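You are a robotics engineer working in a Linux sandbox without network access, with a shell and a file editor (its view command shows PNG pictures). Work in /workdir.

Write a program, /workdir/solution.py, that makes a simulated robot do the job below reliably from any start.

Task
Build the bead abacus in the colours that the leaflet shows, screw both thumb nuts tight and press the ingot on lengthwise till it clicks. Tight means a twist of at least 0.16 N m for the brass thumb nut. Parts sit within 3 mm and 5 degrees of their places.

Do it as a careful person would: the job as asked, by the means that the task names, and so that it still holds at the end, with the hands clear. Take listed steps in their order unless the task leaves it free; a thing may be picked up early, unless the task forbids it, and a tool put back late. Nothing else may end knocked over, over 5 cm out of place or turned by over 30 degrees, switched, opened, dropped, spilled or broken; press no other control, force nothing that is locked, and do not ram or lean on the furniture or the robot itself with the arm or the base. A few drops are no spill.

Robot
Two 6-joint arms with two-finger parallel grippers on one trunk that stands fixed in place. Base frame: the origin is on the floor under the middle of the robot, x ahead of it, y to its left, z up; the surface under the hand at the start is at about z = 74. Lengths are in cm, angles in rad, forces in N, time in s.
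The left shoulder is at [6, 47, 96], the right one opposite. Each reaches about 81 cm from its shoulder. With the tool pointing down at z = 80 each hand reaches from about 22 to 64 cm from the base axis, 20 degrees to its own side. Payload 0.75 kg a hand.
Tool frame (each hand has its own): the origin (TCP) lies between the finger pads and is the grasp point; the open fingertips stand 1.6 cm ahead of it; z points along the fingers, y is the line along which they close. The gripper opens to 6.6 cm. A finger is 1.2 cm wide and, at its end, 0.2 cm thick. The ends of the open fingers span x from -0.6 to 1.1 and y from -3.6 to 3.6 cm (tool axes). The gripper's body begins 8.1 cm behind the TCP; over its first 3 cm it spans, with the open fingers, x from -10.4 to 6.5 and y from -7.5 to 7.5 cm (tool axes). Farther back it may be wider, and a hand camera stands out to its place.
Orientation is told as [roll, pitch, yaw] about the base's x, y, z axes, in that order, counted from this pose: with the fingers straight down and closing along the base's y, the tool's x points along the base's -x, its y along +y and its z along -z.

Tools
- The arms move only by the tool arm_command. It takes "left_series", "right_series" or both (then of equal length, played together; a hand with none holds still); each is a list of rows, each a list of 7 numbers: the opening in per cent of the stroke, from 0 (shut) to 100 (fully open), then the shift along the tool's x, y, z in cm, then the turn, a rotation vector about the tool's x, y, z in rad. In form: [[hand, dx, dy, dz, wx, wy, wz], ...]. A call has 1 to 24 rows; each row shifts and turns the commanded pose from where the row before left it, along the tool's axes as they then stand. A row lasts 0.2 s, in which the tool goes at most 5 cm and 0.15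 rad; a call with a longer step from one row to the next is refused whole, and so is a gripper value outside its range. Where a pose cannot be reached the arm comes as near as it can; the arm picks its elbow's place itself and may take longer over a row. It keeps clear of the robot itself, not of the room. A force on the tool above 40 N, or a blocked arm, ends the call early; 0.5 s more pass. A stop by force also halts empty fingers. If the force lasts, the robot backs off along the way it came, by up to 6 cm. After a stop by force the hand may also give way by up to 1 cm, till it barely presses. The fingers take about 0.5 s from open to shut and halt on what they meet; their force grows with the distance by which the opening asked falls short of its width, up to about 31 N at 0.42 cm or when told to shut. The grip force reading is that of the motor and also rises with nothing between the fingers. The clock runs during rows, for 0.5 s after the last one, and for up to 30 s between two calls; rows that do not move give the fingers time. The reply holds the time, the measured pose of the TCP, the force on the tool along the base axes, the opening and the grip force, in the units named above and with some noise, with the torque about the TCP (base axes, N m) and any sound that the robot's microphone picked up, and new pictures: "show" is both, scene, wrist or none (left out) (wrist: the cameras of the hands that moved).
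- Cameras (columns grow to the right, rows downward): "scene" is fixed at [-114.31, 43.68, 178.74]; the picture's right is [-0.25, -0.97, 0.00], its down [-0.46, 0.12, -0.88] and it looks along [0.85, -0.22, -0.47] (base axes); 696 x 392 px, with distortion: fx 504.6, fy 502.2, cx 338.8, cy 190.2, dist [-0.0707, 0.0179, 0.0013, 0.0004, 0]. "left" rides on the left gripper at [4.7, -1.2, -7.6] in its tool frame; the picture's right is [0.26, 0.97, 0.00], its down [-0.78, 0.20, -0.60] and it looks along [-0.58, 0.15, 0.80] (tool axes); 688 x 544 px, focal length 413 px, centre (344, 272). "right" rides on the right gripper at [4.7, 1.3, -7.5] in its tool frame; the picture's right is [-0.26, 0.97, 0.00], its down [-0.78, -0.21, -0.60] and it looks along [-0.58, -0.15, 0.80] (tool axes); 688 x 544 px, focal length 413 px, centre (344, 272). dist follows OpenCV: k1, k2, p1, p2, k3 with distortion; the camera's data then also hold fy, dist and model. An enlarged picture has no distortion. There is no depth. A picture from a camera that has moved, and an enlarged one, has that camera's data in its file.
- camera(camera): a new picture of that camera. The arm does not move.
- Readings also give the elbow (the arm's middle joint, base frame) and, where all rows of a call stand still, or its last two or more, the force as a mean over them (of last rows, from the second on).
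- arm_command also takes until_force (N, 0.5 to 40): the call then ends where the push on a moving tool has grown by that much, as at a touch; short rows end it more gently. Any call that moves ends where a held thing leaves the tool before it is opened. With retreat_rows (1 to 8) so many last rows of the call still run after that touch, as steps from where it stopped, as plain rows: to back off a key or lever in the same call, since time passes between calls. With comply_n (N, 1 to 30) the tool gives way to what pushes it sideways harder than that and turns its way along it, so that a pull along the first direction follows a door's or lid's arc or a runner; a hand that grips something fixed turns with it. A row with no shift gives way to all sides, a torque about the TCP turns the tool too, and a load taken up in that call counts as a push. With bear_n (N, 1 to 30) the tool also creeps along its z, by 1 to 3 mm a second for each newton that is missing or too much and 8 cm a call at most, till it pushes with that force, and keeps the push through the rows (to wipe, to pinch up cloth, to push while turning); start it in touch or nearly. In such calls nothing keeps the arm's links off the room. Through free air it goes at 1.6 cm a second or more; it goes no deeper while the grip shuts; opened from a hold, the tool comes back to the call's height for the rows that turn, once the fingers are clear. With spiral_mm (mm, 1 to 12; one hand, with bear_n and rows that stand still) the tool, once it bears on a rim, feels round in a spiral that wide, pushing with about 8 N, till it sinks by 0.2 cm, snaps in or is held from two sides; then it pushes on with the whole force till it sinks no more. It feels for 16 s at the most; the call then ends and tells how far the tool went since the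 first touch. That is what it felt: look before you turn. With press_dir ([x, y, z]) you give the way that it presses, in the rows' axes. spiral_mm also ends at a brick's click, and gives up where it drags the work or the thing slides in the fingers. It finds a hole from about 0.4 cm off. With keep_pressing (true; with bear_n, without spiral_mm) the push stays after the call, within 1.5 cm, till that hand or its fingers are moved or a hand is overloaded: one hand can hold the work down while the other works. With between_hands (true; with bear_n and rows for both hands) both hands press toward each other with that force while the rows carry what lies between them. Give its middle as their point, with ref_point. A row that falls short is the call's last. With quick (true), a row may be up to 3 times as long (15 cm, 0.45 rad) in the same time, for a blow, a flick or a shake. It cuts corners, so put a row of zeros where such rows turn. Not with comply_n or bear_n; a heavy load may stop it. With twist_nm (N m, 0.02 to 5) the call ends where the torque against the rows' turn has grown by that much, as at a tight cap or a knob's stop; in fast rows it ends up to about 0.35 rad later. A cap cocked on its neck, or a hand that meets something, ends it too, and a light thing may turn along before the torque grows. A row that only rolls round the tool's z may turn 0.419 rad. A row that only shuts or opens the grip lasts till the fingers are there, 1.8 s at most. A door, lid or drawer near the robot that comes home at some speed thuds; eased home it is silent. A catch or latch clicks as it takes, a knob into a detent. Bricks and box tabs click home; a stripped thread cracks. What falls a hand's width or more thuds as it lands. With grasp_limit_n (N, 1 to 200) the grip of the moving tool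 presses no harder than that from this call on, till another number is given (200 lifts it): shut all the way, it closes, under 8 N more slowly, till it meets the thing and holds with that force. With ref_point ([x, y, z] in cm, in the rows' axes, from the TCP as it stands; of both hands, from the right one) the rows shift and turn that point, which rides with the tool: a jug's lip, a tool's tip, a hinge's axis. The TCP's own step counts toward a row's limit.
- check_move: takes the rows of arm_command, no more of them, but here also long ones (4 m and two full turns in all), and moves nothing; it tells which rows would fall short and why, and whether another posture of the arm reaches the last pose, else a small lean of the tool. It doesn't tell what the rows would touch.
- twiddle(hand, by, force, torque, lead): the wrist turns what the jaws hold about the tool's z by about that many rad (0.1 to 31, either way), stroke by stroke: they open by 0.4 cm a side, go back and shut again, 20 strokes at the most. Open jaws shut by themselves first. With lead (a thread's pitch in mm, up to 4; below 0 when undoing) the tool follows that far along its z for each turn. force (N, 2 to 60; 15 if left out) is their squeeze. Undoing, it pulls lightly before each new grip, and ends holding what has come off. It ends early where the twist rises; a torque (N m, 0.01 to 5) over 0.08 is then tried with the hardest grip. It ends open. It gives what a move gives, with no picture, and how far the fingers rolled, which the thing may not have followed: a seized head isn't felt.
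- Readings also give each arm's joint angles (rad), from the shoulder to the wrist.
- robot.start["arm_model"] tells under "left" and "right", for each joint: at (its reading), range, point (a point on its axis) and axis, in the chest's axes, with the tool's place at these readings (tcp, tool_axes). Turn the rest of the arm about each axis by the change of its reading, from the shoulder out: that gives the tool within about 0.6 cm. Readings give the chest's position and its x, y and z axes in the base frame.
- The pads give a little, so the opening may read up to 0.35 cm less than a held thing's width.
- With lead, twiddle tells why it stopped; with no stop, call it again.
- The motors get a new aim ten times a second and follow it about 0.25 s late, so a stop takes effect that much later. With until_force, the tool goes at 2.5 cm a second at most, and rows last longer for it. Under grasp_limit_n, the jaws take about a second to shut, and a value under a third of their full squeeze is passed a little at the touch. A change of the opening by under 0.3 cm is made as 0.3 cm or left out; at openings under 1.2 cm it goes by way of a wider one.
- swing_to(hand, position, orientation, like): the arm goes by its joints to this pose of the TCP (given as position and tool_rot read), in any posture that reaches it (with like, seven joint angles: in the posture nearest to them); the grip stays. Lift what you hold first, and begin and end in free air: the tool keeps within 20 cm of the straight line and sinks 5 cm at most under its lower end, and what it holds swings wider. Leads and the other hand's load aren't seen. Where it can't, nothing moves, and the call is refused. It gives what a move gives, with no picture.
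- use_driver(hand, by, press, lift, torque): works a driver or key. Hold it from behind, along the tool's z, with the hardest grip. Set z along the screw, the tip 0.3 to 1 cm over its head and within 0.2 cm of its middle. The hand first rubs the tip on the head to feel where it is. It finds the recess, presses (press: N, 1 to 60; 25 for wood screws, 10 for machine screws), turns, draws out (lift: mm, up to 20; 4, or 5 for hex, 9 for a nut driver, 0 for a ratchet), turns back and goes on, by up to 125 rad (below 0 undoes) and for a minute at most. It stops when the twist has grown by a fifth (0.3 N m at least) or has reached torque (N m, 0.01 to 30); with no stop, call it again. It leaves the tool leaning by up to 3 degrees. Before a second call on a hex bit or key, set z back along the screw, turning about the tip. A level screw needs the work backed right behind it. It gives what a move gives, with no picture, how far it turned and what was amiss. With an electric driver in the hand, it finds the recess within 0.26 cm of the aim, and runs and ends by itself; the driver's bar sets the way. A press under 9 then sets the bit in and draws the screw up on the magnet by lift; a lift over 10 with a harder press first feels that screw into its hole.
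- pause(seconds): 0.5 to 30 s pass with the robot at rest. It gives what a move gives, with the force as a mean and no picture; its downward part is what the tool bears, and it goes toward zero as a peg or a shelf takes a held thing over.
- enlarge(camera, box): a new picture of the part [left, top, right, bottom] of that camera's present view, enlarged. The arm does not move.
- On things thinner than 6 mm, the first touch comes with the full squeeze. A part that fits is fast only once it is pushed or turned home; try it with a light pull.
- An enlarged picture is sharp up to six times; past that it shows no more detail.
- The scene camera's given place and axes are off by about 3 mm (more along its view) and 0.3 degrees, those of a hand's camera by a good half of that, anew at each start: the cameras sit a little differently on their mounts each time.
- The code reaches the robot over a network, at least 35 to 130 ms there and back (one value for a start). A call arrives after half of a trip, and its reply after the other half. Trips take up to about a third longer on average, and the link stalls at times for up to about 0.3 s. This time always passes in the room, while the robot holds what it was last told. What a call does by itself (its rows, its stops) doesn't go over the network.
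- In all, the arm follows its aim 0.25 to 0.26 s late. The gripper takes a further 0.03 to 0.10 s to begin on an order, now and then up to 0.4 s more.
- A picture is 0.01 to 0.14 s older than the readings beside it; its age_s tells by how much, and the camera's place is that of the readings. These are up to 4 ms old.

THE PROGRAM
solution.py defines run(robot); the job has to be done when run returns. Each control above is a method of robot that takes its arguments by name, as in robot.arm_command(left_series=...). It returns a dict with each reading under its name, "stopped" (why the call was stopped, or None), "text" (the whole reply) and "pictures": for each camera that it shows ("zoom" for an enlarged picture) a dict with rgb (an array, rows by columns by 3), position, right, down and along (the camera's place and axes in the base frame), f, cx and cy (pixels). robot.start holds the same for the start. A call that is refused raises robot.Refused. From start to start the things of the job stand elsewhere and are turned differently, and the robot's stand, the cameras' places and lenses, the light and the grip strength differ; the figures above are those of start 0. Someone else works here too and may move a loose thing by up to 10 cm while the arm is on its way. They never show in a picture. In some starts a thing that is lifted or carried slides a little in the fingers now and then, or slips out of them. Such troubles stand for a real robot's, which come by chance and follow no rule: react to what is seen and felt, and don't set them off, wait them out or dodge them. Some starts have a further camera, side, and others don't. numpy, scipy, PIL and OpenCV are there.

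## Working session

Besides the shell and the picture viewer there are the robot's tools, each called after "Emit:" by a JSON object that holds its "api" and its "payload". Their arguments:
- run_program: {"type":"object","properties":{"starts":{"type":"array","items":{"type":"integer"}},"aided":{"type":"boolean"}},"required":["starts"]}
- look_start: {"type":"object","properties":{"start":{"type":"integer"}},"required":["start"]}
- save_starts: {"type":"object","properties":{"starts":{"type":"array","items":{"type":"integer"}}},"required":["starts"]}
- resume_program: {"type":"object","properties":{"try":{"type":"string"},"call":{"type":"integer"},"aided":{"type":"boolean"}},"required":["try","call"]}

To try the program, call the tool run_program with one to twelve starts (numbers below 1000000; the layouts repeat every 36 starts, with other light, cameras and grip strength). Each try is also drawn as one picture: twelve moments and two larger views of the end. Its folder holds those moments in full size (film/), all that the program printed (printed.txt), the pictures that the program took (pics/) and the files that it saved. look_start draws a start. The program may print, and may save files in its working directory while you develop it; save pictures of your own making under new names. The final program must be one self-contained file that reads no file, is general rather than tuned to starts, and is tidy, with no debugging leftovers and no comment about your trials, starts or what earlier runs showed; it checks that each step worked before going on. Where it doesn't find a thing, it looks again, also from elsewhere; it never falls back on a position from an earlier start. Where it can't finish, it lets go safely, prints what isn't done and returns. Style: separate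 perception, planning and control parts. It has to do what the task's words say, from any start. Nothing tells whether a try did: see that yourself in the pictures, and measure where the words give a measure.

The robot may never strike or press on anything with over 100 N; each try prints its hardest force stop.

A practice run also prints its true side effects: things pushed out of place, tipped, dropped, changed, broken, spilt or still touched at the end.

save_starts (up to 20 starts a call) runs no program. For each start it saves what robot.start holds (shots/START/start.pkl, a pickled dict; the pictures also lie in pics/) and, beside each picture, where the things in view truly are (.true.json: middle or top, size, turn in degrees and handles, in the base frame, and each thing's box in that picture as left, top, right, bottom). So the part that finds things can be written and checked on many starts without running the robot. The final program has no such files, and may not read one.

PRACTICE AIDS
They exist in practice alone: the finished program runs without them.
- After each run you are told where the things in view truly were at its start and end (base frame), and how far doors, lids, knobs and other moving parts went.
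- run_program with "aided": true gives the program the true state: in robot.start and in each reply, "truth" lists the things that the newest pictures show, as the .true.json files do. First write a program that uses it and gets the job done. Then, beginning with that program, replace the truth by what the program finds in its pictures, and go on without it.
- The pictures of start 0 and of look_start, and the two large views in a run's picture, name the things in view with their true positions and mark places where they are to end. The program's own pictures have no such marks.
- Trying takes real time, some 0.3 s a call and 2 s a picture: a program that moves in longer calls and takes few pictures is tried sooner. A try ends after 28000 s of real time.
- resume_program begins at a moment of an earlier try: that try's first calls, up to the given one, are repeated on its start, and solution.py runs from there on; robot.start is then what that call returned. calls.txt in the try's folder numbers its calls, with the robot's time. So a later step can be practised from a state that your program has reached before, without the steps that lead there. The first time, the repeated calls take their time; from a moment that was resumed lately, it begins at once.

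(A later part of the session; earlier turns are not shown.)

Emit:
{"api": "run_program", "payload": {"starts": [18037,49733,37863,57664,26185,10,65526,69129,72732,76334,79936,83527]}}

```text
start 18037: the program ran to its end; ended at 1381 s after 841 calls; force stops 0; side effects: none; picture: runs/034_start18037/film.png
truly, at the start (base frame, cm): abacus foot middle [41.3, -5.4, 82.7], turned -92.0 degrees; abacus bead middle [38.6, 34.0, 74.8], turned -132.0 degrees; abacus bead middle [46.5, 14.3, 74.8], turned 159.0 degrees; abacus bead middle [41.1, 9.9, 74.8], turned -34.0 degrees; abacus bead middle [59.4, -11.3, 74.8], turned -158.0 degrees; abacus bead middle [29.5, -10.7, 74.8], turned -88.0 degrees; abacus bead middle [51.3, 19.8, 74.8], turned 142.0 degrees; abacus bead middle [33.3, 1.1, 74.8], turned 48.0 degrees; abacus bead middle [56.3, -25.3, 74.8], turned 138.0 degrees; abacus bead middle [28.0, -19.0, 74.8], turned -62.0 degrees; abacus bead middle [33.1, -33.8, 74.8], turned 69.0 degrees; abacus beam middle [54.4, 31.8, 74.6], turned 47.0 degrees; abacus top rail middle [43.3, -30.6, 74.7], turned 118.0 degrees; brass thumb nut middle [27.8, -26.3, 75.1], turned -26.0 degrees; leaflet middle [74.0, -9.7, 87.3], turned -94.0 degrees
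truly, at the end (base frame, cm): abacus foot middle [28.7, -1.0, 82.7], turned -80.0 degrees; abacus bead middle [28.0, 3.4, 82.0], turned -154.0 degrees; abacus bead middle [28.7, -1.0, 77.2], turned 138.0 degrees; abacus bead middle [28.0, 3.4, 77.2], turned 123.0 degrees; abacus bead middle [28.7, -0.9, 80.4], turned 139.0 degrees; abacus bead middle [29.4, -5.3, 77.2], turned -54.0 degrees; abacus bead middle [28.0, 3.4, 78.8], turned -102.0 degrees; abacus bead middle [28.0, 3.3, 80.4], turned -1.0 degrees; abacus bead middle [29.4, -5.3, 78.8], turned 106.0 degrees; abacus bead middle [29.4, -5.3, 80.4], turned -178.0 degrees; abacus bead middle [28.7, -1.0, 78.8], turned -177.0 degrees; abacus bead middle [28.7, -1.0, 82.0], turned -88.0 degrees; abacus bead middle [29.4, -5.3, 82.0], turned -43.0 degrees; abacus bead middle [29.4, -5.3, 86.6], turned -29.0 degrees; abacus bead middle [28.0, 3.4, 86.6], turned -163.0 degrees; abacus bead middle [28.7, -0.9, 86.6], turned 156.0 degrees
Setback: a part slipped out of the left hand
Setback: the white part isn't where it was
A nut is tight at 0.210 N m after 6.17 turns.
A nut is tight at 0.210 N m after 6.24 turns.
The ingot has clicked.
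The abacus is built.

start 49733: the program ran to its end; ended at 1278 s after 787 calls; force stops 0; side effects: none; picture: runs/034_start49733/film.png
truly, at the start (base frame, cm): abacus foot middle [46.0, 2.0, 82.7], turned -90.0 degrees; abacus bead middle [35.2, 7.4, 74.8], turned 138.0 degrees; abacus bead middle [54.3, -2.6, 74.8], turned 49.0 degrees; abacus bead middle [40.1, 32.4, 74.8], turned -96.0 degrees; abacus bead middle [36.1, -18.2, 74.8], turned -27.0 degrees; abacus bead middle [37.6, 19.0, 74.8], turned 156.0 degrees; abacus bead middle [54.9, 5.4, 74.8], turned -163.0 degrees; abacus bead middle [28.4, -2.7, 74.8], turned -135.0 degrees; abacus bead middle [34.9, 28.7, 74.8], turned -152.0 degrees; abacus bead middle [28.6, 17.6, 74.8], turned -72.0 degrees; abacus bead middle [26.8, -20.1, 74.8], turned -145.0 degrees; abacus bead middle [36.0, -26.9, 74.8], turned -27.0 degrees; abacus bead middle [27.1, 9.9, 74.8], turned 21.0 degrees; abacus bead middle [51.3, 28.1, 74.8], turned 116.0 degrees; abacus bead middle [36.7, -7.1, 74.8], turned 70.0 degrees; abacus bead middle [25.5, 26.9, 74.8], turned -110.0 degrees
truly, at the end (base frame, cm): abacus foot middle [26.9, 0.3, 82.7], turned -90.0 degrees; abacus bead middle [26.8, 4.6, 77.2], turned 97.0 degrees; abacus bead middle [26.8, -4.2, 80.4], turned 20.0 degrees; abacus bead middle [26.8, -4.2, 82.0], turned 155.0 degrees; abacus bead middle [26.8, -4.2, 78.8], turned -52.0 degrees; abacus bead middle [26.8, 4.7, 82.0], turned -170.0 degrees; abacus bead middle [26.9, 4.7, 78.8], turned 179.0 degrees; abacus bead middle [26.9, 0.2, 77.2], turned -135.0 degrees; abacus bead middle [26.9, 0.2, 80.4], turned 179.0 degrees; abacus bead middle [26.9, 4.7, 80.4], turned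 -80.0 degrees; abacus bead middle [26.8, -4.1, 77.2], turned -123.0 degrees; abacus bead middle [26.8, 0.3, 82.0], turned 7.0 degrees; abacus bead middle [26.9, 0.3, 78.8], turned 66.0 degrees; abacus bead middle [26.9, 4.7, 86.6], turned 88.0 degrees; abacus bead middle [26.8, -4.2, 86.6], turned 100.0 degrees; abacus bead middle [26.9, 0.3, 86.6], turned 180.0 degrees
Setback: a part slipped out of the left hand
A nut is tight at 0.210 N m after 6.23 turns.
A nut is tight at 0.210 N m after 6.16 turns.
The ingot has clicked.
The abacus is built.

start 37863: the program ran to its end; ended at 1347 s after 836 calls; force stops 0; side effects: none; picture: runs/034_start37863/film.png
truly, at the start (base frame, cm): abacus foot middle [52.2, -6.8, 82.7], turned -90.0 degrees; abacus bead middle [41.4, 27.4, 74.8], turned -74.0 degrees; abacus bead middle [47.9, 13.1, 74.8], turned -126.0 degrees; abacus bead middle [67.2, 11.6, 74.8], turned 56.0 degrees; abacus bead middle [38.7, -26.1, 74.8], turned -163.0 degrees; abacus bead middle [39.0, 6.5, 74.8], turned 88.0 degrees; abacus bead middle [40.0, -19.8, 74.8], turned -11.0 degrees; abacus bead middle [53.7, -23.3, 74.8], turned -79.0 degrees; abacus bead middle [45.1, 2.8, 74.8], turned 87.0 degrees; abacus bead middle [61.7, -1.8, 74.8], turned 75.0 degrees; abacus bead middle [42.9, -34.9, 74.8], turned -61.0 degrees; abacus bead middle [62.3, -25.5, 74.8], turned -16.0 degrees; abacus bead middle [44.5, -40.9, 74.8], turned 149.0 degrees; abacus bead middle [32.1, -8.1, 74.8], turned -84.0 degrees; abacus bead middle [62.9, -12.1, 74.8], turned -22.0 degrees; abacus bead middle [30.1, 29.6, 74.8], turned 43.0 degrees
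truly, at the end (base frame, cm): abacus foot middle [32.2, -0.2, 82.7], turned -88.0 degrees; abacus bead middle [32.2, -0.3, 78.8], turned -57.0 degrees; abacus bead middle [32.1, 4.1, 80.4], turned -115.0 degrees; abacus bead middle [32.4, -4.7, 82.0], turned -63.0 degrees; abacus bead middle [32.3, -0.3, 80.4], turned -51.0 degrees; abacus bead middle [32.1, 4.1, 82.0], turned 20.0 degrees; abacus bead middle [32.1, 4.1, 78.8], turned -25.0 degrees; abacus bead middle [32.2, -0.3, 77.2], turned -50.0 degrees; abacus bead middle [32.4, -4.7, 78.8], turned 99.0 degrees; abacus bead middle [32.3, -0.3, 82.0], turned 173.0 degrees; abacus bead middle [32.1, 4.1, 77.2], turned 47.0 degrees; abacus bead middle [32.4, -4.6, 80.4], turned 28.0 degrees; abacus bead middle [32.4, -4.7, 77.2], turned -166.0 degrees; abacus bead middle [32.4, -4.6, 86.6], turned 141.0 degrees; abacus bead middle [32.3, -0.3, 86.6], turned 9.0 degrees; abacus bead middle [32.1, 4.1, 86.6], turned 15.0 degrees
Setback: a part slipped out of the right hand
A nut is tight at 0.210 N m after 6.24 turns.
A nut is tight at 0.210 N m after 6.14 turns.
The ingot has clicked.
The abacus is built.

start 57664: the program ran to its end; ended at 1736 s after 929 calls; force stops 0; side effects: none; picture: runs/034_start57664/film.png
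truly, at the start (base frame, cm): abacus foot middle [35.9, 0.9, 82.7], turned -89.0 degrees; abacus bead middle [26.8, 11.5, 74.8], turned 178.0 degrees; abacus bead middle [52.8, 23.8, 74.8], turned -111.0 degrees; abacus bead middle [50.8, -15.0, 74.8], turned 87.0 degrees; abacus bead middle [23.0, -3.1, 74.8], turned -94.0 degrees; abacus bead middle [29.4, -20.1, 74.8], turned -146.0 degrees; abacus bead middle [21.7, 35.0, 74.8], turned -121.0 degrees; abacus bead middle [34.1, 29.0, 74.8], turned 80.0 degrees; abacus bead middle [28.4, 22.9, 74.8], turned -16.0 degrees; abacus bead middle [27.6, -14.2, 74.8], turned 139.0 degrees; abacus bead middle [24.2, -25.4, 74.8], turned -170.0 degrees; abacus bead middle [37.0, -22.2, 74.8], turned -65.0 degrees; abacus bead middle [48.1, 32.8, 74.8], turned -73.0 degrees; abacus bead middle [24.7, 5.8, 74.8], turned 110.0 degrees; abacus bead middle [48.4, 17.3, 74.8], turned 32.0 degrees; abacus beam middle [51.3, 2.7, 74.6], turned -81.0 degrees
truly, at the end (base frame, cm): abacus foot middle [28.6, 0.1, 82.7], turned -76.0 degrees; abacus bead middle [29.6, -4.2, 77.2], turned -144.0 degrees; abacus bead middle [28.5, 0.1, 77.2], turned -131.0 degrees; abacus bead middle [27.5, 4.4, 77.2], turned -144.0 degrees; abacus bead middle [29.6, -4.1, 78.8], turned 99.0 degrees; abacus bead middle [28.5, 0.1, 80.4], turned -158.0 degrees; abacus bead middle [28.6, 0.1, 82.0], turned -18.0 degrees; abacus bead middle [27.5, 4.3, 78.8], turned 63.0 degrees; abacus bead middle [27.6, 4.3, 80.4], turned -34.0 degrees; abacus bead middle [28.6, 0.1, 78.8], turned 165.0 degrees; abacus bead middle [29.5, -4.2, 80.4], turned 97.0 degrees; abacus bead middle [29.6, -4.2, 82.0], turned -58.0 degrees; abacus bead middle [48.1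, 32.8, 74.8], turned -73.0 degrees; abacus bead middle [33.8, -15.9, 74.8], turned 7.0 degrees; abacus bead middle [48.4, 17.3, 74.8], turned 32.0 degrees; abacus beam middle [51.3, 2.7, 74.6], turned -81.0 degrees
Setback: the red part isn't where it was
Setback: a part is missing or out of reach
Setback: a part is missing or out of reach
Setback: a part is missing or out of reach
Setback: a part is missing or out of reach
Setback: a part is missing or out of reach
Setback: a part is missing or out of reach
Setback: a part is missing or out of reach
Not done: the fourth row of beads, the beam, the upper row of beads, the top rail, the thumb nuts, the ingot

start 26185: the program ran to its end; ended at 1309 s after 801 calls; force stops 0; side effects: none; picture: runs/034_start26185/film.png
truly, at the start (base frame, cm): abacus foot middle [38.5, 11.2, 82.7], turned -2.0 degrees; abacus bead middle [39.4, 19.8, 74.8], turned -94.0 degrees; abacus bead middle [49.0, 34.9, 74.8], turned 10.0 degrees; abacus bead middle [51.4, 45.2, 74.8], turned 89.0 degrees; abacus bead middle [40.0, -10.9, 74.8], turned 32.0 degrees; abacus bead middle [46.2, 20.6, 74.8], turned -47.0 degrees; abacus bead middle [57.4, 3.6, 74.8], turned -121.0 degrees; abacus bead middle [39.5, 38.4, 74.8], turned 59.0 degrees; abacus bead middle [48.6, 27.2, 74.8], turned -57.0 degrees; abacus bead middle [45.9, 2.3, 74.8], turned 92.0 degrees; abacus bead middle [34.6, -31.9, 74.8], turned -137.0 degrees; abacus bead middle [61.2, -4.3, 74.8], turned 161.0 degrees; abacus bead middle [35.7, -2.7, 74.8], turned -148.0 degrees; abacus bead middle [36.1, 3.0, 74.8], turned -157.0 degrees; abacus bead middle [49.5, -4.0, 74.8], turned -100.0 degrees; abacus bead middle [42.3, 30.7, 74.8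], turned 139.0 degrees
truly, at the end (base frame, cm): abacus foot middle [33.0, 0.2, 82.7], turned -90.0 degrees; abacus bead middle [33.0, 0.3, 78.8], turned -155.0 degrees; abacus bead middle [32.9, 4.6, 80.4], turned 0.0 degrees; abacus bead middle [32.9, -4.2, 77.2], turned 9.0 degrees; abacus bead middle [33.0, 0.2, 80.4], turned -8.0 degrees; abacus bead middle [32.9, 4.6, 77.2], turned -73.0 degrees; abacus bead middle [33.0, -4.2, 78.8], turned -135.0 degrees; abacus bead middle [32.9, -4.2, 80.4], turned -62.0 degrees; abacus bead middle [33.0, 4.6, 78.8], turned -84.0 degrees; abacus bead middle [33.0, 0.2, 77.2], turned 79.0 degrees; abacus bead middle [33.0, 4.6, 82.0], turned 10.0 degrees; abacus bead middle [33.0, 0.3, 82.0], turned 96.0 degrees; abacus bead middle [33.0, -4.2, 82.0], turned -139.0 degrees; abacus bead middle [32.9, 0.2, 86.6], turned -139.0 degrees; abacus bead middle [33.0, -4.1, 86.6], turned -114.0 degrees; abacus bead middle [33.0, 4.6, 86.6], turned 44.0 degrees
Setback: the fingers didn't close on the green
A nut is tight at 0.210 N m after 6.20 turns.
A nut is tight at 0.210 N m after 6.19 turns.
The ingot has clicked.
The abacus is built.

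start 10: the program ran to its end; ended at 1469 s after 904 calls; force stops 0; side effects: none; picture: runs/034_start10/film.png
truly, at the start (base frame, cm): abacus foot middle [41.0, 2.0, 82.7], turned -90.0 degrees; abacus bead middle [28.8, 24.8, 74.8], turned 0.0 degrees; abacus bead middle [30.9, 2.5, 74.8], turned 171.0 degrees; abacus bead middle [20.4, 2.8, 74.8], turned 98.0 degrees; abacus bead middle [38.5, -16.7, 74.8], turned 74.0 degrees; abacus bead middle [59.2, 25.2, 74.8], turned 104.0 degrees; abacus bead middle [56.3, -3.4, 74.8], turned 112.0 degrees; abacus bead middle [33.9, 33.1, 74.8], turned -170.0 degrees; abacus bead middle [25.3, 35.2, 74.8], turned -128.0 degrees; abacus bead middle [25.8, 8.8, 74.8], turned 52.0 degrees; abacus bead middle [25.9, -8.0, 74.8], turned 173.0 degrees; abacus bead middle [50.9, -26.2, 74.8], turned -25.0 degrees; abacus bead middle [46.6, -15.6, 74.8], turned -107.0 degrees; abacus bead middle [42.7, 24.3, 74.8], turned -177.0 degrees; abacus bead middle [35.1, -28.6, 74.8], turned -126.0 degrees; abacus bead middle [53.4, 8.9, 74.8], turned -113.0 degrees
truly, at the end (base frame, cm): abacus foot middle [28.8, -0.2, 82.7], turned -91.0 degrees; abacus bead middle [28.6, -4.6, 82.0], turned -106.0 degrees; abacus bead middle [28.6, -4.6, 80.4], turned 171.0 degrees; abacus bead middle [28.7, -0.2, 78.8], turned 125.0 degrees; abacus bead middle [28.6, -4.7, 78.8], turned 117.0 degrees; abacus bead middle [28.8, 4.2, 82.0], turned 92.0 degrees; abacus bead middle [28.8, 4.2, 78.8], turned 141.0 degrees; abacus bead middle [28.7, -0.2, 82.0], turned 144.0 degrees; abacus bead middle [28.7, -0.2, 80.4], turned 156.0 degrees; abacus bead middle [28.8, 4.2, 80.4], turned 96.0 degrees; abacus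 bead middle [28.9, 4.2, 77.2], turned -94.0 degrees; abacus bead middle [28.8, -0.2, 77.2], turned 17.0 degrees; abacus bead middle [28.6, -4.7, 77.2], turned -99.0 degrees; abacus bead middle [28.8, -0.2, 86.6], turned -164.0 degrees; abacus bead middle [28.6, -4.6, 86.6], turned -97.0 degrees; abacus bead middle [28.9, 4.2, 86.6], turned -128.0 degrees
A nut is tight at 0.210 N m after 6.18 turns.
A nut is tight at 0.210 N m after 6.16 turns.
The ingot has clicked.
The abacus is built.

start 65526: the program ran to its end; ended at 1665 s after 993 calls; force stops 0; side effects: none; picture: runs/034_start65526/film.png
truly, at the start (base frame, cm): abacus foot middle [45.8, -7.8, 82.7], turned -90.0 degrees; abacus bead middle [53.7, 16.5, 74.8], turned 20.0 degrees; abacus bead middle [66.4, 17.7, 74.8], turned 89.0 degrees; abacus bead middle [38.2, -10.3, 74.8], turned -66.0 degrees; abacus bead middle [32.7, -25.3, 74.8], turned -163.0 degrees; abacus bead middle [25.6, 17.1, 74.8], turned 34.0 degrees; abacus bead middle [55.0, -18.5, 74.8], turned -141.0 degrees; abacus bead middle [37.5, 5.3, 74.8], turned -125.0 degrees; abacus bead middle [34.8, -4.9, 74.8], turned 177.0 degrees; abacus bead middle [52.9, 7.8, 74.8], turned 27.0 degrees; abacus bead middle [26.9, -11.8, 74.8], turned -127.0 degrees; abacus bead middle [28.1, -34.9, 74.8], turned 165.0 degrees; abacus bead middle [40.2, -39.0, 74.8], turned 139.0 degrees; abacus bead middle [31.1, 6.2, 74.8], turned -19.0 degrees; abacus bead middle [32.1, -47.6, 74.8], turned -127.0 degrees; abacus bead middle [60.8, -4.6, 74.8], turned -49.0 degrees
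truly, at the end (base frame, cm): abacus foot middle [26.8, 0.0, 82.7], turned -92.0 degrees; abacus bead middle [26.9, 4.4, 77.2], turned 8.0 degrees; abacus bead middle [26.7, 0.0, 82.0], turned 48.0 degrees; abacus bead middle [26.8, 0.0, 78.8], turned -37.0 degrees; abacus bead middle [26.8, 0.0, 80.4], turned -136.0 degrees; abacus bead middle [26.6, -4.4, 77.2], turned 78.0 degrees; abacus bead middle [26.9, 4.4, 78.8], turned -140.0 degrees; abacus bead middle [26.6, -4.4, 80.4], turned -160.0 degrees; abacus bead middle [26.6, -4.4, 78.8], turned -129.0 degrees; abacus bead middle [26.8, 0.0, 77.2], turned 6.0 degrees; abacus bead middle [26.9, 4.4, 82.0], turned -128.0 degrees; abacus bead middle [26.9, 4.4, 80.4], turned -50.0 degrees; abacus bead middle [26.5, -4.4, 82.0], turned -179.0 degrees; abacus bead middle [26.6, -4.4, 86.6], turned -89.0 degrees; abacus bead middle [26.7, 0.0, 86.6], turned -54.0 degrees; abacus bead middle [26.9, 4.4, 86.6], turned -38.0 degrees
Setback: the yellow part isn't where it was
A nut is tight at 0.210 N m after 6.29 turns.
A nut is tight at 0.210 N m after 6.23 turns.
Setback: the ingot doesn't click
Setback: the ingot doesn't click
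The ingot has clicked.
The abacus is built.

start 69129: the program ran to its end; ended at 1291 s after 750 calls; force stops 0; side effects: none; picture: runs/034_start69129/film.png
truly, at the start (base frame, cm): abacus foot middle [52.5, -2.6, 82.7], turned -21.0 degrees; abacus bead middle [33.6, 15.8, 74.8], turned -150.0 degrees; abacus bead middle [63.9, 15.0, 74.8], turned -23.0 degrees; abacus bead middle [44.2, 19.2, 74.8], turned -89.0 degrees; abacus bead middle [25.6, -27.3, 74.8], turned -173.0 degrees; abacus bead middle [64.6, 29.0, 74.8], turned -98.0 degrees; abacus bead middle [37.9, -17.9, 74.8], turned 109.0 degrees; abacus bead middle [42.5, 25.4, 74.8], turned -151.0 degrees; abacus bead middle [51.4, 12.6, 74.8], turned -22.0 degrees; abacus bead middle [28.1, 10.0, 74.8], turned 62.0 degrees; abacus bead middle [46.6, -40.7, 74.8], turned -158.0 degrees; abacus bead middle [25.1, -9.1, 74.8], turned -117.0 degrees; abacus bead middle [26.9, -32.3, 74.8], turned -15.0 degrees; abacus bead middle [26.1, 36.1, 74.8], turned 104.0 degrees; abacus bead middle [36.8, -7.7, 74.8], turned 175.0 degrees; abacus bead middle [36.9, 9.3, 74.8], turned 92.0 degrees
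truly, at the end (base frame, cm): abacus foot middle [27.1, 0.7, 82.7], turned 90.0 degrees; abacus bead middle [27.1, 0.7, 78.8], turned 134.0 degrees; abacus bead middle [27.1, 0.7, 82.0], turned -53.0 degrees; abacus bead middle [27.1, -3.7, 77.2], turned -139.0 degrees; abacus bead middle [27.1, 0.7, 80.4], turned 113.0 degrees; abacus bead middle [27.1, 5.1, 77.2], turned -144.0 degrees; abacus bead middle [27.0, -3.6, 78.8], turned 167.0 degrees; abacus bead middle [27.1, 0.8, 77.2], turned -141.0 degrees; abacus bead middle [27.1, 5.1, 78.8], turned -39.0 degrees; abacus bead middle [27.1, 5.1, 80.4], turned 165.0 degrees; abacus bead middle [27.1, -3.7, 82.0], turned -157.0 degrees; abacus bead middle [27.1, -3.7, 80.4], turned 93.0 degrees; abacus bead middle [27.1, 5.1, 82.0], turned -84.0 degrees; abacus bead middle [27.1, 0.7, 86.6], turned 56.0 degrees; abacus bead middle [27.1, -3.7, 86.6], turned -155.0 degrees; abacus bead middle [27.1, 5.1, 86.6], turned 150.0 degrees
A nut is tight at 0.210 N m after 6.18 turns.
A nut is tight at 0.210 N m after 6.21 turns.
The ingot has clicked.
The abacus is built.

start 72732: the program ran to its end; ended at 1334 s after 801 calls; force stops 0; side effects: none; picture: runs/034_start72732/film.png
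truly, at the start (base frame, cm): abacus foot middle [52.0, -4.7, 82.7], turned 2.0 degrees; abacus bead middle [55.9, 5.8, 74.8], turned 165.0 degrees; abacus bead middle [33.0, -8.2, 74.8], turned 125.0 degrees; abacus bead middle [60.8, 13.2, 74.8], turned 93.0 degrees; abacus bead middle [26.2, -9.1, 74.8], turned -95.0 degrees; abacus bead middle [38.1, 30.4, 74.8], turned 106.0 degrees; abacus bead middle [35.6, -2.4, 74.8], turned -8.0 degrees; abacus bead middle [62.8, 20.7, 74.8], turned -138.0 degrees; abacus bead middle [29.4, 9.4, 74.8], turned 25.0 degrees; abacus bead middle [30.1, 1.0, 74.8], turned 87.0 degrees; abacus bead middle [39.0, 5.8, 74.8], turned 121.0 degrees; abacus bead middle [34.2, -21.3, 74.8], turned -108.0 degrees; abacus bead middle [66.5, -22.3, 74.8], turned 15.0 degrees; abacus bead middle [25.1, 2.4, 74.8], turned 15.0 degrees; abacus bead middle [39.8, -13.3, 74.8], turned 11.0 degrees; abacus bead middle [33.6, 24.7, 74.8], turned 137.0 degrees
truly, at the end (base frame, cm): abacus foot middle [27.5, 0.0, 82.7], turned 93.0 degrees; abacus bead middle [27.5, 0.0, 78.8], turned 135.0 degrees; abacus bead middle [27.2, 4.4, 80.4], turned 130.0 degrees; abacus bead middle [27.7, -4.3, 77.2], turned 45.0 degrees; abacus bead middle [27.5, 0.0, 80.4], turned -90.0 degrees; abacus bead middle [27.2, 4.4, 82.0], turned 69.0 degrees; abacus bead middle [27.2, 4.4, 78.8], turned 40.0 degrees; abacus bead middle [27.5, 0.0, 77.2], turned -176.0 degrees; abacus bead middle [27.7, -4.3, 78.8], turned 45.0 degrees; abacus bead middle [27.7, -4.4, 80.4], turned 75.0 degrees; abacus bead middle [27.2, 4.4, 77.2], turned 107.0 degrees; abacus bead middle [27.5, 0.0, 82.0], turned -94.0 degrees; abacus bead middle [27.6, -4.4, 82.0], turned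 58.0 degrees; abacus bead middle [27.7, -4.4, 86.6], turned 173.0 degrees; abacus bead middle [27.2, 4.4, 86.6], turned 44.0 degrees; abacus bead middle [27.4, 0.0, 86.6], turned 111.0 degrees
A nut is tight at 0.210 N m after 6.23 turns.
A nut is tight at 0.195 N m after 6.43 turns.
The ingot has clicked.
The abacus is built.

start 76334: the program ran to its end; ended at 1322 s after 794 calls; force stops 0; side effects: none; picture: runs/034_start76334/film.png
truly, at the start (base frame, cm): abacus foot middle [41.4, 6.4, 82.7], turned -88.0 degrees; abacus bead middle [41.4, 32.4, 74.8], turned 122.0 degrees; abacus bead middle [22.5, 22.1, 74.8], turned 100.0 degrees; abacus bead middle [30.9, 13.5, 74.8], turned 76.0 degrees; abacus bead middle [55.4, 12.7, 74.8], turned -5.0 degrees; abacus bead middle [28.5, 19.0, 74.8], turned 156.0 degrees; abacus bead middle [39.5, -15.3, 74.8], turned 51.0 degrees; abacus bead middle [32.5, 24.5, 74.8], turned 159.0 degrees; abacus bead middle [49.8, 13.8, 74.8], turned -143.0 degrees; abacus bead middle [34.2, 39.4, 74.8], turned -12.0 degrees; abacus bead middle [29.6, -0.8, 74.8], turned 44.0 degrees; abacus bead middle [31.6, 7.9, 74.8], turned 112.0 degrees; abacus bead middle [33.6, -11.5, 74.8], turned 6.0 degrees; abacus bead middle [51.8, 1.3, 74.8], turned 37.0 degrees; abacus bead middle [49.5, -25.5, 74.8], turned 67.0 degrees; abacus bead middle [22.7, 6.6, 74.8], turned -10.0 degrees
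truly, at the end (base frame, cm): abacus foot middle [27.2, 0.2, 82.7], turned -101.0 degrees; abacus bead middle [27.2, 0.2, 78.8], turned 8.0 degrees; abacus bead middle [27.2, 0.2, 82.0], turned -166.0 degrees; abacus bead middle [26.4, -4.1, 82.0], turned 133.0 degrees; abacus bead middle [28.0, 4.5, 78.8], turned -48.0 degrees; abacus bead middle [28.0, 4.5, 82.0], turned 98.0 degrees; abacus bead middle [27.2, 0.2, 80.4], turned 53.0 degrees; abacus bead middle [28.0, 4.5, 80.4], turned 143.0 degrees; abacus bead middle [26.3, -4.1, 78.8], turned -178.0 degrees; abacus bead middle [26.3, -4.1, 80.4], turned -132.0 degrees; abacus bead middle [28.0, 4.5, 77.2], turned 24.0 degrees; abacus bead middle [26.4, -4.1, 86.6], turned 16.0 degrees; abacus bead middle [27.2, 0.2, 86.6], turned 103.0 degrees; abacus bead middle [28.1, 4.5, 86.6], turned 145.0 degrees; abacus beam middle [27.2, 0.2, 85.2], turned -101.0 degrees; abacus top rail middle [27.2, 0.2, 89.9], turned 79.0 degrees
Setback: the fingers didn't close on the red
A nut is tight at 0.210 N m after 6.17 turns.
A nut is tight at 0.210 N m after 6.14 turns.
The ingot has clicked.
The abacus is built.

start 79936: the program ran to its end; ended at 1211 s after 734 calls; force stops 0; side effects: none; picture: runs/034_start79936/film.png
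truly, at the start (base frame, cm): abacus foot middle [46.0, 2.0, 82.7], turned -90.0 degrees; abacus bead middle [33.9, 38.1, 74.8], turned 60.0 degrees; abacus bead middle [40.7, 39.0, 74.8], turned -2.0 degrees; abacus bead middle [39.1, 23.5, 74.8], turned 65.0 degrees; abacus bead middle [47.0, -21.6, 74.8], turned 10.0 degrees; abacus bead middle [33.8, 13.1, 74.8], turned -119.0 degrees; abacus bead middle [39.5, -29.3, 74.8], turned 180.0 degrees; abacus bead middle [26.6, 36.6, 74.8], turned 74.0 degrees; abacus bead middle [29.2, 28.9, 74.8], turned -174.0 degrees; abacus bead middle [28.5, 23.6, 74.8], turned -109.0 degrees; abacus bead middle [25.3, -16.6, 74.8], turned -155.0 degrees; abacus bead middle [36.2, -0.3, 74.8], turned 89.0 degrees; abacus bead middle [54.2, 11.4, 74.8], turned -128.0 degrees; abacus bead middle [45.8, 17.9, 74.8], turned -177.0 degrees; abacus bead middle [58.8, 1.9, 74.8], turned 139.0 degrees; abacus bead middle [58.5, 18.2, 74.8], turned 106.0 degrees
truly, at the end (base frame, cm): abacus foot middle [28.7, 0.1, 82.7], turned -77.0 degrees; abacus bead middle [27.8, 4.3, 82.0], turned 19.0 degrees; abacus bead middle [28.7, 0.1, 77.2], turned -52.0 degrees; abacus bead middle [28.7, 0.1, 78.8], turned 86.0 degrees; abacus bead middle [29.7, -4.2, 78.8], turned 34.0 degrees; abacus bead middle [27.7, 4.4, 77.2], turned -86.0 degrees; abacus bead middle [28.7, 0.1, 80.4], turned -145.0 degrees; abacus bead middle [28.7, 0.1, 82.0], turned 41.0 degrees; abacus bead middle [27.7, 4.4, 78.8], turned -175.0 degrees; abacus bead middle [29.7, -4.2, 80.4], turned -41.0 degrees; abacus bead middle [29.7, -4.2, 82.0], turned 122.0 degrees; abacus bead middle [27.7, 4.4, 80.4], turned 5.0 degrees; abacus bead middle [29.7, -4.3,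 77.2], turned -170.0 degrees; abacus bead middle [28.7, 0.1, 86.6], turned 151.0 degrees; abacus bead middle [29.7, -4.2, 86.6], turned -149.0 degrees; abacus bead middle [27.7, 4.3, 86.6], turned 74.0 degrees
Setback: the fingers didn't close on the red
A nut is tight at 0.210 N m after 6.12 turns.
A nut is tight at 0.210 N m after 6.24 turns.
The ingot has clicked.
The abacus is built.

start 83527: the program ran to its end; ended at 1297 s after 789 calls; force stops 0; side effects: none; picture: runs/034_start83527/film.png
truly, at the start (base frame, cm): abacus foot middle [53.0, -15.7, 82.7], turned -85.0 degrees; abacus bead middle [45.9, 0.7, 74.8], turned 75.0 degrees; abacus bead middle [53.2, 0.9, 74.8], turned 131.0 degrees; abacus bead middle [31.4, 11.7, 74.8], turned -130.0 degrees; abacus bead middle [64.6, -13.1, 74.8], turned 147.0 degrees; abacus bead middle [52.7, 13.1, 74.8], turned 67.0 degrees; abacus bead middle [42.6, -18.5, 74.8], turned 87.0 degrees; abacus bead middle [42.1, 20.2, 74.8], turned 118.0 degrees; abacus bead middle [38.0, 3.6, 74.8], turned -161.0 degrees; abacus bead middle [41.7, 31.0, 74.8], turned 95.0 degrees; abacus bead middle [26.6, -26.6, 74.8], turned 134.0 degrees; abacus bead middle [38.3, -2.5, 74.8], turned -101.0 degrees; abacus bead middle [64.1, -27.1, 74.8], turned 77.0 degrees; abacus bead middle [39.6, -9.2, 74.8], turned -18.0 degrees; abacus bead middle [47.5, -34.3, 74.8], turned -97.0 degrees; abacus bead middle [30.0, 21.8, 74.8], turned 68.0 degrees
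truly, at the end (base frame, cm): abacus foot middle [27.8, 0.4, 82.7], turned -93.0 degrees; abacus bead middle [27.7, -4.0, 77.2], turned 35.0 degrees; abacus bead middle [28.0, 4.8, 80.4], turned 143.0 degrees; abacus bead middle [27.8, 0.4, 78.8], turned -116.0 degrees; abacus bead middle [27.8, 0.4, 80.4], turned 174.0 degrees; abacus bead middle [28.0, 4.9, 77.2], turned 34.0 degrees; abacus bead middle [27.6, -4.0, 78.8], turned 115.0 degrees; abacus bead middle [27.6, -4.0, 80.4], turned 95.0 degrees; abacus bead middle [28.0, 4.8, 78.8], turned -168.0 degrees; abacus bead middle [27.8, 0.4, 82.0], turned 5.0 degrees; abacus bead middle [28.0, 4.8, 82.0], turned 53.0 degrees; abacus bead middle [27.8, 0.4, 77.2], turned -108.0 degrees; abacus bead middle [27.6, -4.0, 82.0], turned 116.0 degrees; abacus bead middle [27.6, -4.0, 86.6], turned 7.0 degrees; abacus bead middle [27.8, 0.4, 86.6], turned -25.0 degrees; abacus bead middle [28.0, 4.8, 86.6], turned 48.0 degrees
A nut is tight at 0.210 N m after 6.26 turns.
A nut is tight at 0.210 N m after 6.23 turns.
The ingot has clicked.
The abacus is built.
```

```bash
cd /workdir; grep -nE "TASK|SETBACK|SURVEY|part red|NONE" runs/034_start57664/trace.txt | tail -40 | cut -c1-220
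```

```text
282: 461  832.0   mounted red sup 0.24 n 33 NONE
283: 461  832.0   mounted red sup 0.16 n 37 NONE
286: 464  840.1   mounted red sup 0.16 n 50 NONE
287: 464  840.1   mounted red sup 0.29 n 48 NONE
290: 467  849.1   mounted red sup 0.38 n 34 NONE
291: 467  849.1   mounted red sup 0.19 n 32 NONE
293: 467  849.1 TASK left green [22.2 34.9] tilt 10 cost 1.4 slot [0.0 7.2]
312: 488  890.9 TASK right red [37.2 -22.4] tilt 0 cost 2.3 slot [-4.4 7.2]
314: 490  894.0   part red sup 1.00 n 79 x2 [-0.05 0.10 -0.03][-0.0 -0.0 -0.0] 
330: 507  916.0 !!!! SETBACK in attempt : a part is missing or out of reach
332: 570 1027.8 SURVEY rounds 7 foot [28.8 -0.2] 103 {'beam': 1, 'rail': 1, 'yellow': 3, 'nut': 2, 'ingot': 1} mounted 11
335: 572 1038.5   mounted red sup 0.24 n 37 NONE
338: 574 1044.0   mounted red sup 0.16 n 44 NONE
341: 577 1051.1   mounted red sup 0.22 n 36 NONE
343: 577 1051.1 !!!! SETBACK in attempt : a part is missing or out of reach
345: 640 1163.5 SURVEY rounds 9 foot [28.8 -0.2] 103 {'beam': 1, 'rail': 1, 'nut': 2, 'yellow': 3, 'ingot': 1} mounted 11
348: 642 1174.6   mounted red sup 0.22 n 37 NONE
351: 644 1180.0   mounted red sup 0.07 n 43 NONE
354: 647 1187.1   mounted red sup 0.17 n 47 NONE
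356: 647 1187.1 !!!! SETBACK in attempt : a part is missing or out of reach
358: 710 1297.4 SURVEY rounds 11 foot [28.8 -0.1] 103 {'beam': 1, 'rail': 1, 'yellow': 3, 'ingot': 1, 'nut': 2} mounted 11
361: 712 1308.1   mounted red sup 0.18 n 38 NONE
364: 714 1313.5   mounted red sup 0.05 n 43 NONE
367: 717 1320.4   mounted red sup 0.22 n 36 NONE
369: 717 1320.4 !!!! SETBACK in attempt : a part is missing or out of reach
371: 780 1433.4 SURVEY rounds 13 foot [28.8 -0.1] 103 {'beam': 1, 'rail': 1, 'yellow': 3, 'nut': 2, 'ingot': 1} mounted 11
374: 782 1444.4   mounted red sup 0.22 n 37 NONE
377: 784 1449.7   mounted red sup 0.12 n 43 NONE
380: 787 1456.9   mounted red sup 0.22 n 36 NONE
382: 787 1456.9 !!!! SETBACK in attempt : a part is missing or out of reach
384: 850 1569.7 SURVEY rounds 15 foot [28.8 -0.2] 103 {'beam': 1, 'rail': 1, 'nut': 2, 'yellow': 3, 'ingot': 1} mounted 11
387: 852 1580.6   mounted red sup 0.22 n 36 NONE
390: 854 1586.0   mounted red sup 0.07 n 44 NONE
393: 857 1593.0   mounted red sup 0.15 n 47 NONE
395: 857 1593.0 !!!! SETBACK in attempt : a part is missing or out of reach
397: 920 1704.1 SURVEY rounds 17 foot [28.8 -0.0] 104 {'beam': 1, 'rail': 1, 'yellow': 3, 'ingot': 1, 'nut': 2} mounted 11
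400: 922 1715.1   mounted red sup 0.19 n 37 NONE
403: 924 1720.5   mounted red sup 0.09 n 43 NONE
406: 927 1727.5   mounted red sup 0.25 n 36 NONE
408: 927 1727.5 !!!! SETBACK in attempt : a part is missing or out of reach
```

```bash
cd /workdir && grep -nE "TASK.*ingot" -A200 runs/034_start65526/trace.txt | cut -c1-170 | head -170
```

```text
608: 715 1179.3 TASK right ingot [54.3 -9.6] tilt 20 cost 0.8 to [50 -12]
609- 716 1183.3   travel [52 -9 82] err [-0.1 -0.0 0.0] 4.0s
610- 717 1183.3   part ingot sup 0.81 n 84 x6 [-0.09 0.01 0.06][-0.0 -0.0 -2.3] 
611- 720 1188.1   settle in 2 [0.02 -0.00 -0.14]
612- 720 1188.1   aim off 0.02 in 0 lean 19.8
613- 721 1189.2   grip w 2.48
614- 722 1189.2   held sup 0.82 n 99 [0.67 0.01 2.28] d[-0.10 0.01 0.12][0.2 -2.2 -0.3]
615- 724 1194.7   travel [50 -12 80] err [-0.0 -0.1 -0.0] 2.8s
616: 728 1202.0 TASK right ingot [50.0 -12.0] tilt 0 cost 0.0 slot [0.0 16.6]
617- 729 1203.9   travel [50 -12 82] err [-0.1 -0.0 0.2] 1.9s
618- 730 1203.9   part ingot sup 0.92 n 75 x2 [-0.05 -0.02 0.01][-0.0 0.0 0.4] 
619- 733 1208.6   settle in 2 [0.06 -0.14 -0.17]
620- 733 1208.6   aim off 0.15 in 0 lean 0.2
621- 734 1209.7   grip w 2.48
622- 735 1209.7   held sup 0.98 n 84 [-0.01 0.04 2.12] d[0.02 0.04 -0.02][0.3 -0.3 -0.1]
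623- 737 1216.2   travel [23 0 96] err [0.0 -0.1 -0.3] 4.0s
624- 738 1216.2   held sup 0.88 n 81 [-0.18 0.01 2.14] d[-0.17 -0.04 0.02][-0.3 -1.5 -0.5]
625- 738 1216.2   foot sup 0.77 n 353 [0.17 0.16 -0.14][-0.1 -1.0 0.2] 
626- 740 1219.4   settle in 1 [0.14 -0.00 0.05]
627- 741 1219.4   held sup 0.94 n 81 [-0.16 0.04 2.10] d[0.02 0.03 -0.04][0.0 -0.5 -1.3]
628- 742 1220.5   aim off 0.04 in 1 lean 2.0
629- 743 1222.1   sink 1.37 -> [-0.01 -0.03 -1.17] F 1.6
630- 744 1222.1   held sup 0.95 n 83 [-0.10 0.01 2.06] d[0.06 -0.02 -0.04][-0.2 0.5 0.4]
631- 744 1222.1   thread depth 0.56
632- 745 1223.7   press F 5.0 [0.01 -0.02] z 92.60 
633- 746 1225.3   press F 9.4 [0.02 -0.02] z 92.51 
634- 747 1226.9   press F 10.7 [-0.00 -0.02] z 92.35 
635- 748 1228.4   press F 12.9 [0.02 -0.03] z 92.09 
636- 749 1230.0   press F 18.0 [0.02 -0.03] z 92.09 
637- 750 1231.6   press F 19.0 [0.02 -0.03] z 92.08 
638- 751 1233.1   press F 21.0 [0.02 -0.03] z 92.08 
639- 752 1234.7   press F 23.6 [0.02 -0.03] z 92.07 
640- 753 1236.3   press F 28.9 [0.03 -0.03] z 92.07 
641- 757 1241.7   grip w 2.38
642- 758 1243.3   press F -0.2 [0.01 0.00] z 92.68 
643- 759 1244.9   press F -0.1 [-0.01 -0.05] z 92.68 
644- 760 1246.4   press F 1.4 [-0.00 -0.03] z 92.62 
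645- 761 1248.0   press F 5.0 [0.01 -0.03] z 92.59 
646- 762 1249.6   press F 8.9 [-0.01 -0.02] z 92.49 
647- 763 1251.2   press F 11.3 [-0.01 -0.02] z 92.45 
648- 764 1252.7   press F 12.3 [-0.03 -0.04] z 92.09 
649- 765 1254.3   press F 15.7 [-0.03 -0.04] z 92.08 
650- 766 1255.8   press F 18.0 [-0.03 -0.04] z 92.07 
651- 767 1257.4   press F 24.8 [-0.02 -0.03] z 92.07 
652- 768 1259.0   press F 27.8 [-0.02 -0.03] z 92.06 
653- 769 1260.5   press F 29.2 [-0.02 -0.04] z 92.06 
654- 773 1266.0   grip w 2.38
655- 774 1267.6   press F -0.0 [-0.01 0.00] z 92.59 
656- 775 1269.1   press F 0.8 [-0.02 -0.03] z 92.52 
657- 776 1270.7   press F 0.2 [-0.03 -0.05] z 92.52 
658- 777 1272.3   press F 5.1 [-0.01 0.01] z 92.49 
659- 778 1273.8   press F 10.2 [0.01 -0.01] z 92.43 
660- 779 1275.4   press F 9.3 [-0.01 -0.06] z 92.38 
661- 780 1277.0   press F 13.2 [-0.01 -0.06] z 92.32 
662- 781 1278.5   press F 15.2 [-0.02 -0.07] z 92.08 
663- 782 1280.1   press F 19.3 [-0.01 -0.07] z 92.09 
664- 783 1281.7   press F 23.4 [-0.01 -0.07] z 92.08 
665- 784 1283.2   press F 25.0 [-0.01 -0.06] z 92.08 
666- 785 1284.8   press F 30.9 [-0.00 -0.06] z 92.07 
667- 789 1290.3   grip w 2.34
668- 789 1290.3 !!!! SETBACK in snap : the ingot doesn't click
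669- 793 1298.3   travel [30 -45 104] err [-0.1 0.2 0.0] 4.1s
670- 853 1398.4 SURVEY rounds 5 foot [26.5 0.3] 87 {} mounted 19
671- 854 1406.2   travel [23 1 103] err [-0.1 -0.2 -0.2] 7.8s
672- 855 1406.2   foot sup 0.73 n 614 x47 [0.14 -0.28 0.17][0.0 -0.0 -0.0] 
673- 855 1406.2   mounted ingot sup 0.91 n 66 [0.02 -0.02 0.02][-0.0 0.0 -0.0]
674- 855 1406.2 SEEN 1 of 1 seated 1
675- 856 1418.0   travel [30 45 104] err [-0.2 0.0 -0.1] 11.8s
676- 857 1422.0   travel [27 -0 99] err [-0.2 -0.2 -0.0] 4.0s
677- 858 1422.0   part ingot sup 1.00 n 74 x2 [-0.10 0.14 -0.00][-0.0 -0.0 0.3] 
678- 860 1425.4   settle in 1 [-0.10 0.05 0.02]
679- 860 1425.4   aim off 0.11 in 0 lean 0.4
680- 861 1426.9   grip w 2.38
681- 862 1426.9   held sup 0.95 n 81 [0.06 0.01 1.88] d[0.10 0.01 -0.12][0.2 -0.1 1.0]
682- 863 1428.6   press F 5.3 [-0.00 -0.03] z 92.58 
683- 864 1430.2   press F 5.6 [-0.02 -0.04] z 92.53 
684- 865 1431.9   press F 9.3 [0.02 -0.05] z 92.48 
685- 866 1433.5   press F 13.0 [-0.00 -0.05] z 92.37 
686- 867 1435.1   press F 15.0 [0.02 -0.08] z 92.08 
687- 868 1436.6   press F 17.5 [0.03 -0.08] z 92.08 
688- 869 1438.2   press F 19.8 [0.03 -0.08] z 92.07 
689- 870 1439.8   press F 22.9 [0.03 -0.08] z 92.07 
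690- 871 1441.3   press F 26.6 [0.04 -0.07] z 92.06 
691- 872 1442.9   press F 31.2 [0.04 -0.07] z 92.06 
692- 876 1448.1   grip w 2.34
693- 877 1449.7   press F -0.1 [0.04 0.05] z 92.65 
694- 878 1451.2   press F 0.7 [0.01 0.04] z 92.57 
695- 879 1452.9   press F 1.9 [0.00 -0.01] z 92.51 
696- 880 1454.4   press F 5.3 [0.00 -0.01] z 92.49 
697- 881 1456.0   press F 8.5 [0.00 -0.01] z 92.47 
698- 882 1457.6   press F 13.0 [0.00 -0.01] z 92.37 
699- 883 1459.2   press F 13.3 [-0.01 -0.03] z 92.32 
700- 884 1460.7   press F 14.4 [0.00 -0.06] z 92.10 
701- 885 1462.3   press F 17.2 [-0.00 -0.07] z 92.09 
702- 886 1463.9   press F 20.2 [0.01 -0.07] z 92.09 
703- 887 1465.4   press F 24.0 [0.01 -0.06] z 92.09 
704- 888 1467.0   press F 28.9 [0.02 -0.06] z 92.08 
705- 892 1472.2   grip w 2.34
706- 893 1473.8   press F -0.4 [-0.04 -0.08] z 92.60 
707- 894 1475.4   press F -0.4 [0.01 -0.03] z 92.61 
708- 895 1476.9   press F 1.1 [0.01 0.00] z 92.56 
709- 896 1478.5   press F 7.0 [0.02 -0.00] z 92.47 
710- 897 1480.0   press F 7.2 [-0.00 -0.06] z 92.45 
711- 898 1481.6   press F 9.8 [-0.01 -0.08] z 92.37 
712- 899 1483.2   press F 11.8 [0.03 -0.06] z 92.09 
713- 900 1484.7   press F 15.5 [0.03 -0.06] z 92.08 
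714- 901 1486.5   press F 21.1 [0.04 -0.05] z 92.08 
715- 902 1488.1   press F 23.2 [0.03 -0.06] z 92.08 
716- 903 1489.7   press F 23.1 [0.03 -0.06] z 92.07 
717- 904 1491.2   press F 26.5 [0.04 -0.05] z 92.07 
718- 908 1496.7   grip w 2.38
719- 908 1496.7 !!!! SETBACK in snap : the ingot doesn't click
720- 911 1503.8   travel [30 -45 104] err [-0.1 -0.0 0.0] 4.2s
721- 971 1605.1 SURVEY rounds 7 foot [26.6 0.3] 87 {} mounted 19
722- 972 1612.9   travel [23 1 103] err [-0.1 -0.1 -0.4] 7.8s
723- 973 1612.9   foot sup 0.76 n 619 [0.11 -0.29 0.13][-0.0 0.0 -0.1] 
724- 973 1612.9   mounted ingot sup 0.91 n 67 [0.01 -0.03 0.04][0.0 -0.0 -2.4]
725- 973 1612.9 SEEN 1 of 1 seated 1
726- 974 1617.2   travel [30 45 104] err [-0.0 -0.2 0.1] 4.3s
727- 975 1621.2   travel [27 -0 99] err [-0.2 0.0 -0.1] 4.0s
728- 976 1621.2   part ingot sup 1.00 n 76 x2 [-0.12 0.12 -0.00][-0.0 -0.0 0.5] 
729- 978 1624.6   settle in 1 [0.03 0.07 -0.01]
730- 978 1624.6   aim off 0.07 in 0 lean 0.1
731- 979 1625.8   grip w 2.48
732- 980 1625.8   held sup 0.99 n 82 [0.11 -0.00 2.22] d[0.05 -0.00 -0.10][0.1 0.3 0.7]
733- 981 1626.9   roll -0.046 at -0.428 tw -0.04 F 3.2 w 2.48 [26.53 0.14 92.96]
734- 982 1628.5   press F 8.7 [0.01 0.01] z 92.95 
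735- 983 1630.0   press F 12.3 [0.01 0.01] z 92.94 
736- 984 1631.6   press F 13.4 [0.00 0.01] z 92.94 
737- 985 1633.2   press F 18.6 [0.01 0.01] z 92.92 
738- 986 1634.7   press F 21.2 [0.03 0.05] z 92.83 heard: snap
739- 990 1642.5   travel [23 -1 104] err [0.1 -0.1 -0.1] 3.3s
740- 991 1642.5   foot sup 0.74 n 582 x47 [-0.19 -0.11 -0.01][-0.4 0.1 0.3] 
741- 991 1642.5   mounted ingot sup 0.96 n 55 [0.01 0.04 -0.03][0.0 -0.0 -0.9]
742- 991 1642.5 SEEN 1 of 1 seated 1
743- 992 1652.3   travel [22 -1 104] err [0.0 -0.1 -0.0] 9.8s
744- 993 1652.3   foot sup 0.75 n 601 x47 [0.03 -0.12 -0.02][-0.3 -0.1 0.2] 
745- 993 1652.3   mounted ingot sup 0.94 n 54 [0.02 0.04 -0.03][0.0 0.0 -1.1]
746- 993 1652.3 SEEN 1 of 1 seated 1
747- 994 1665.1   travel [30 -45 104] err [0.1 -0.1 0.2] 12.8s
```

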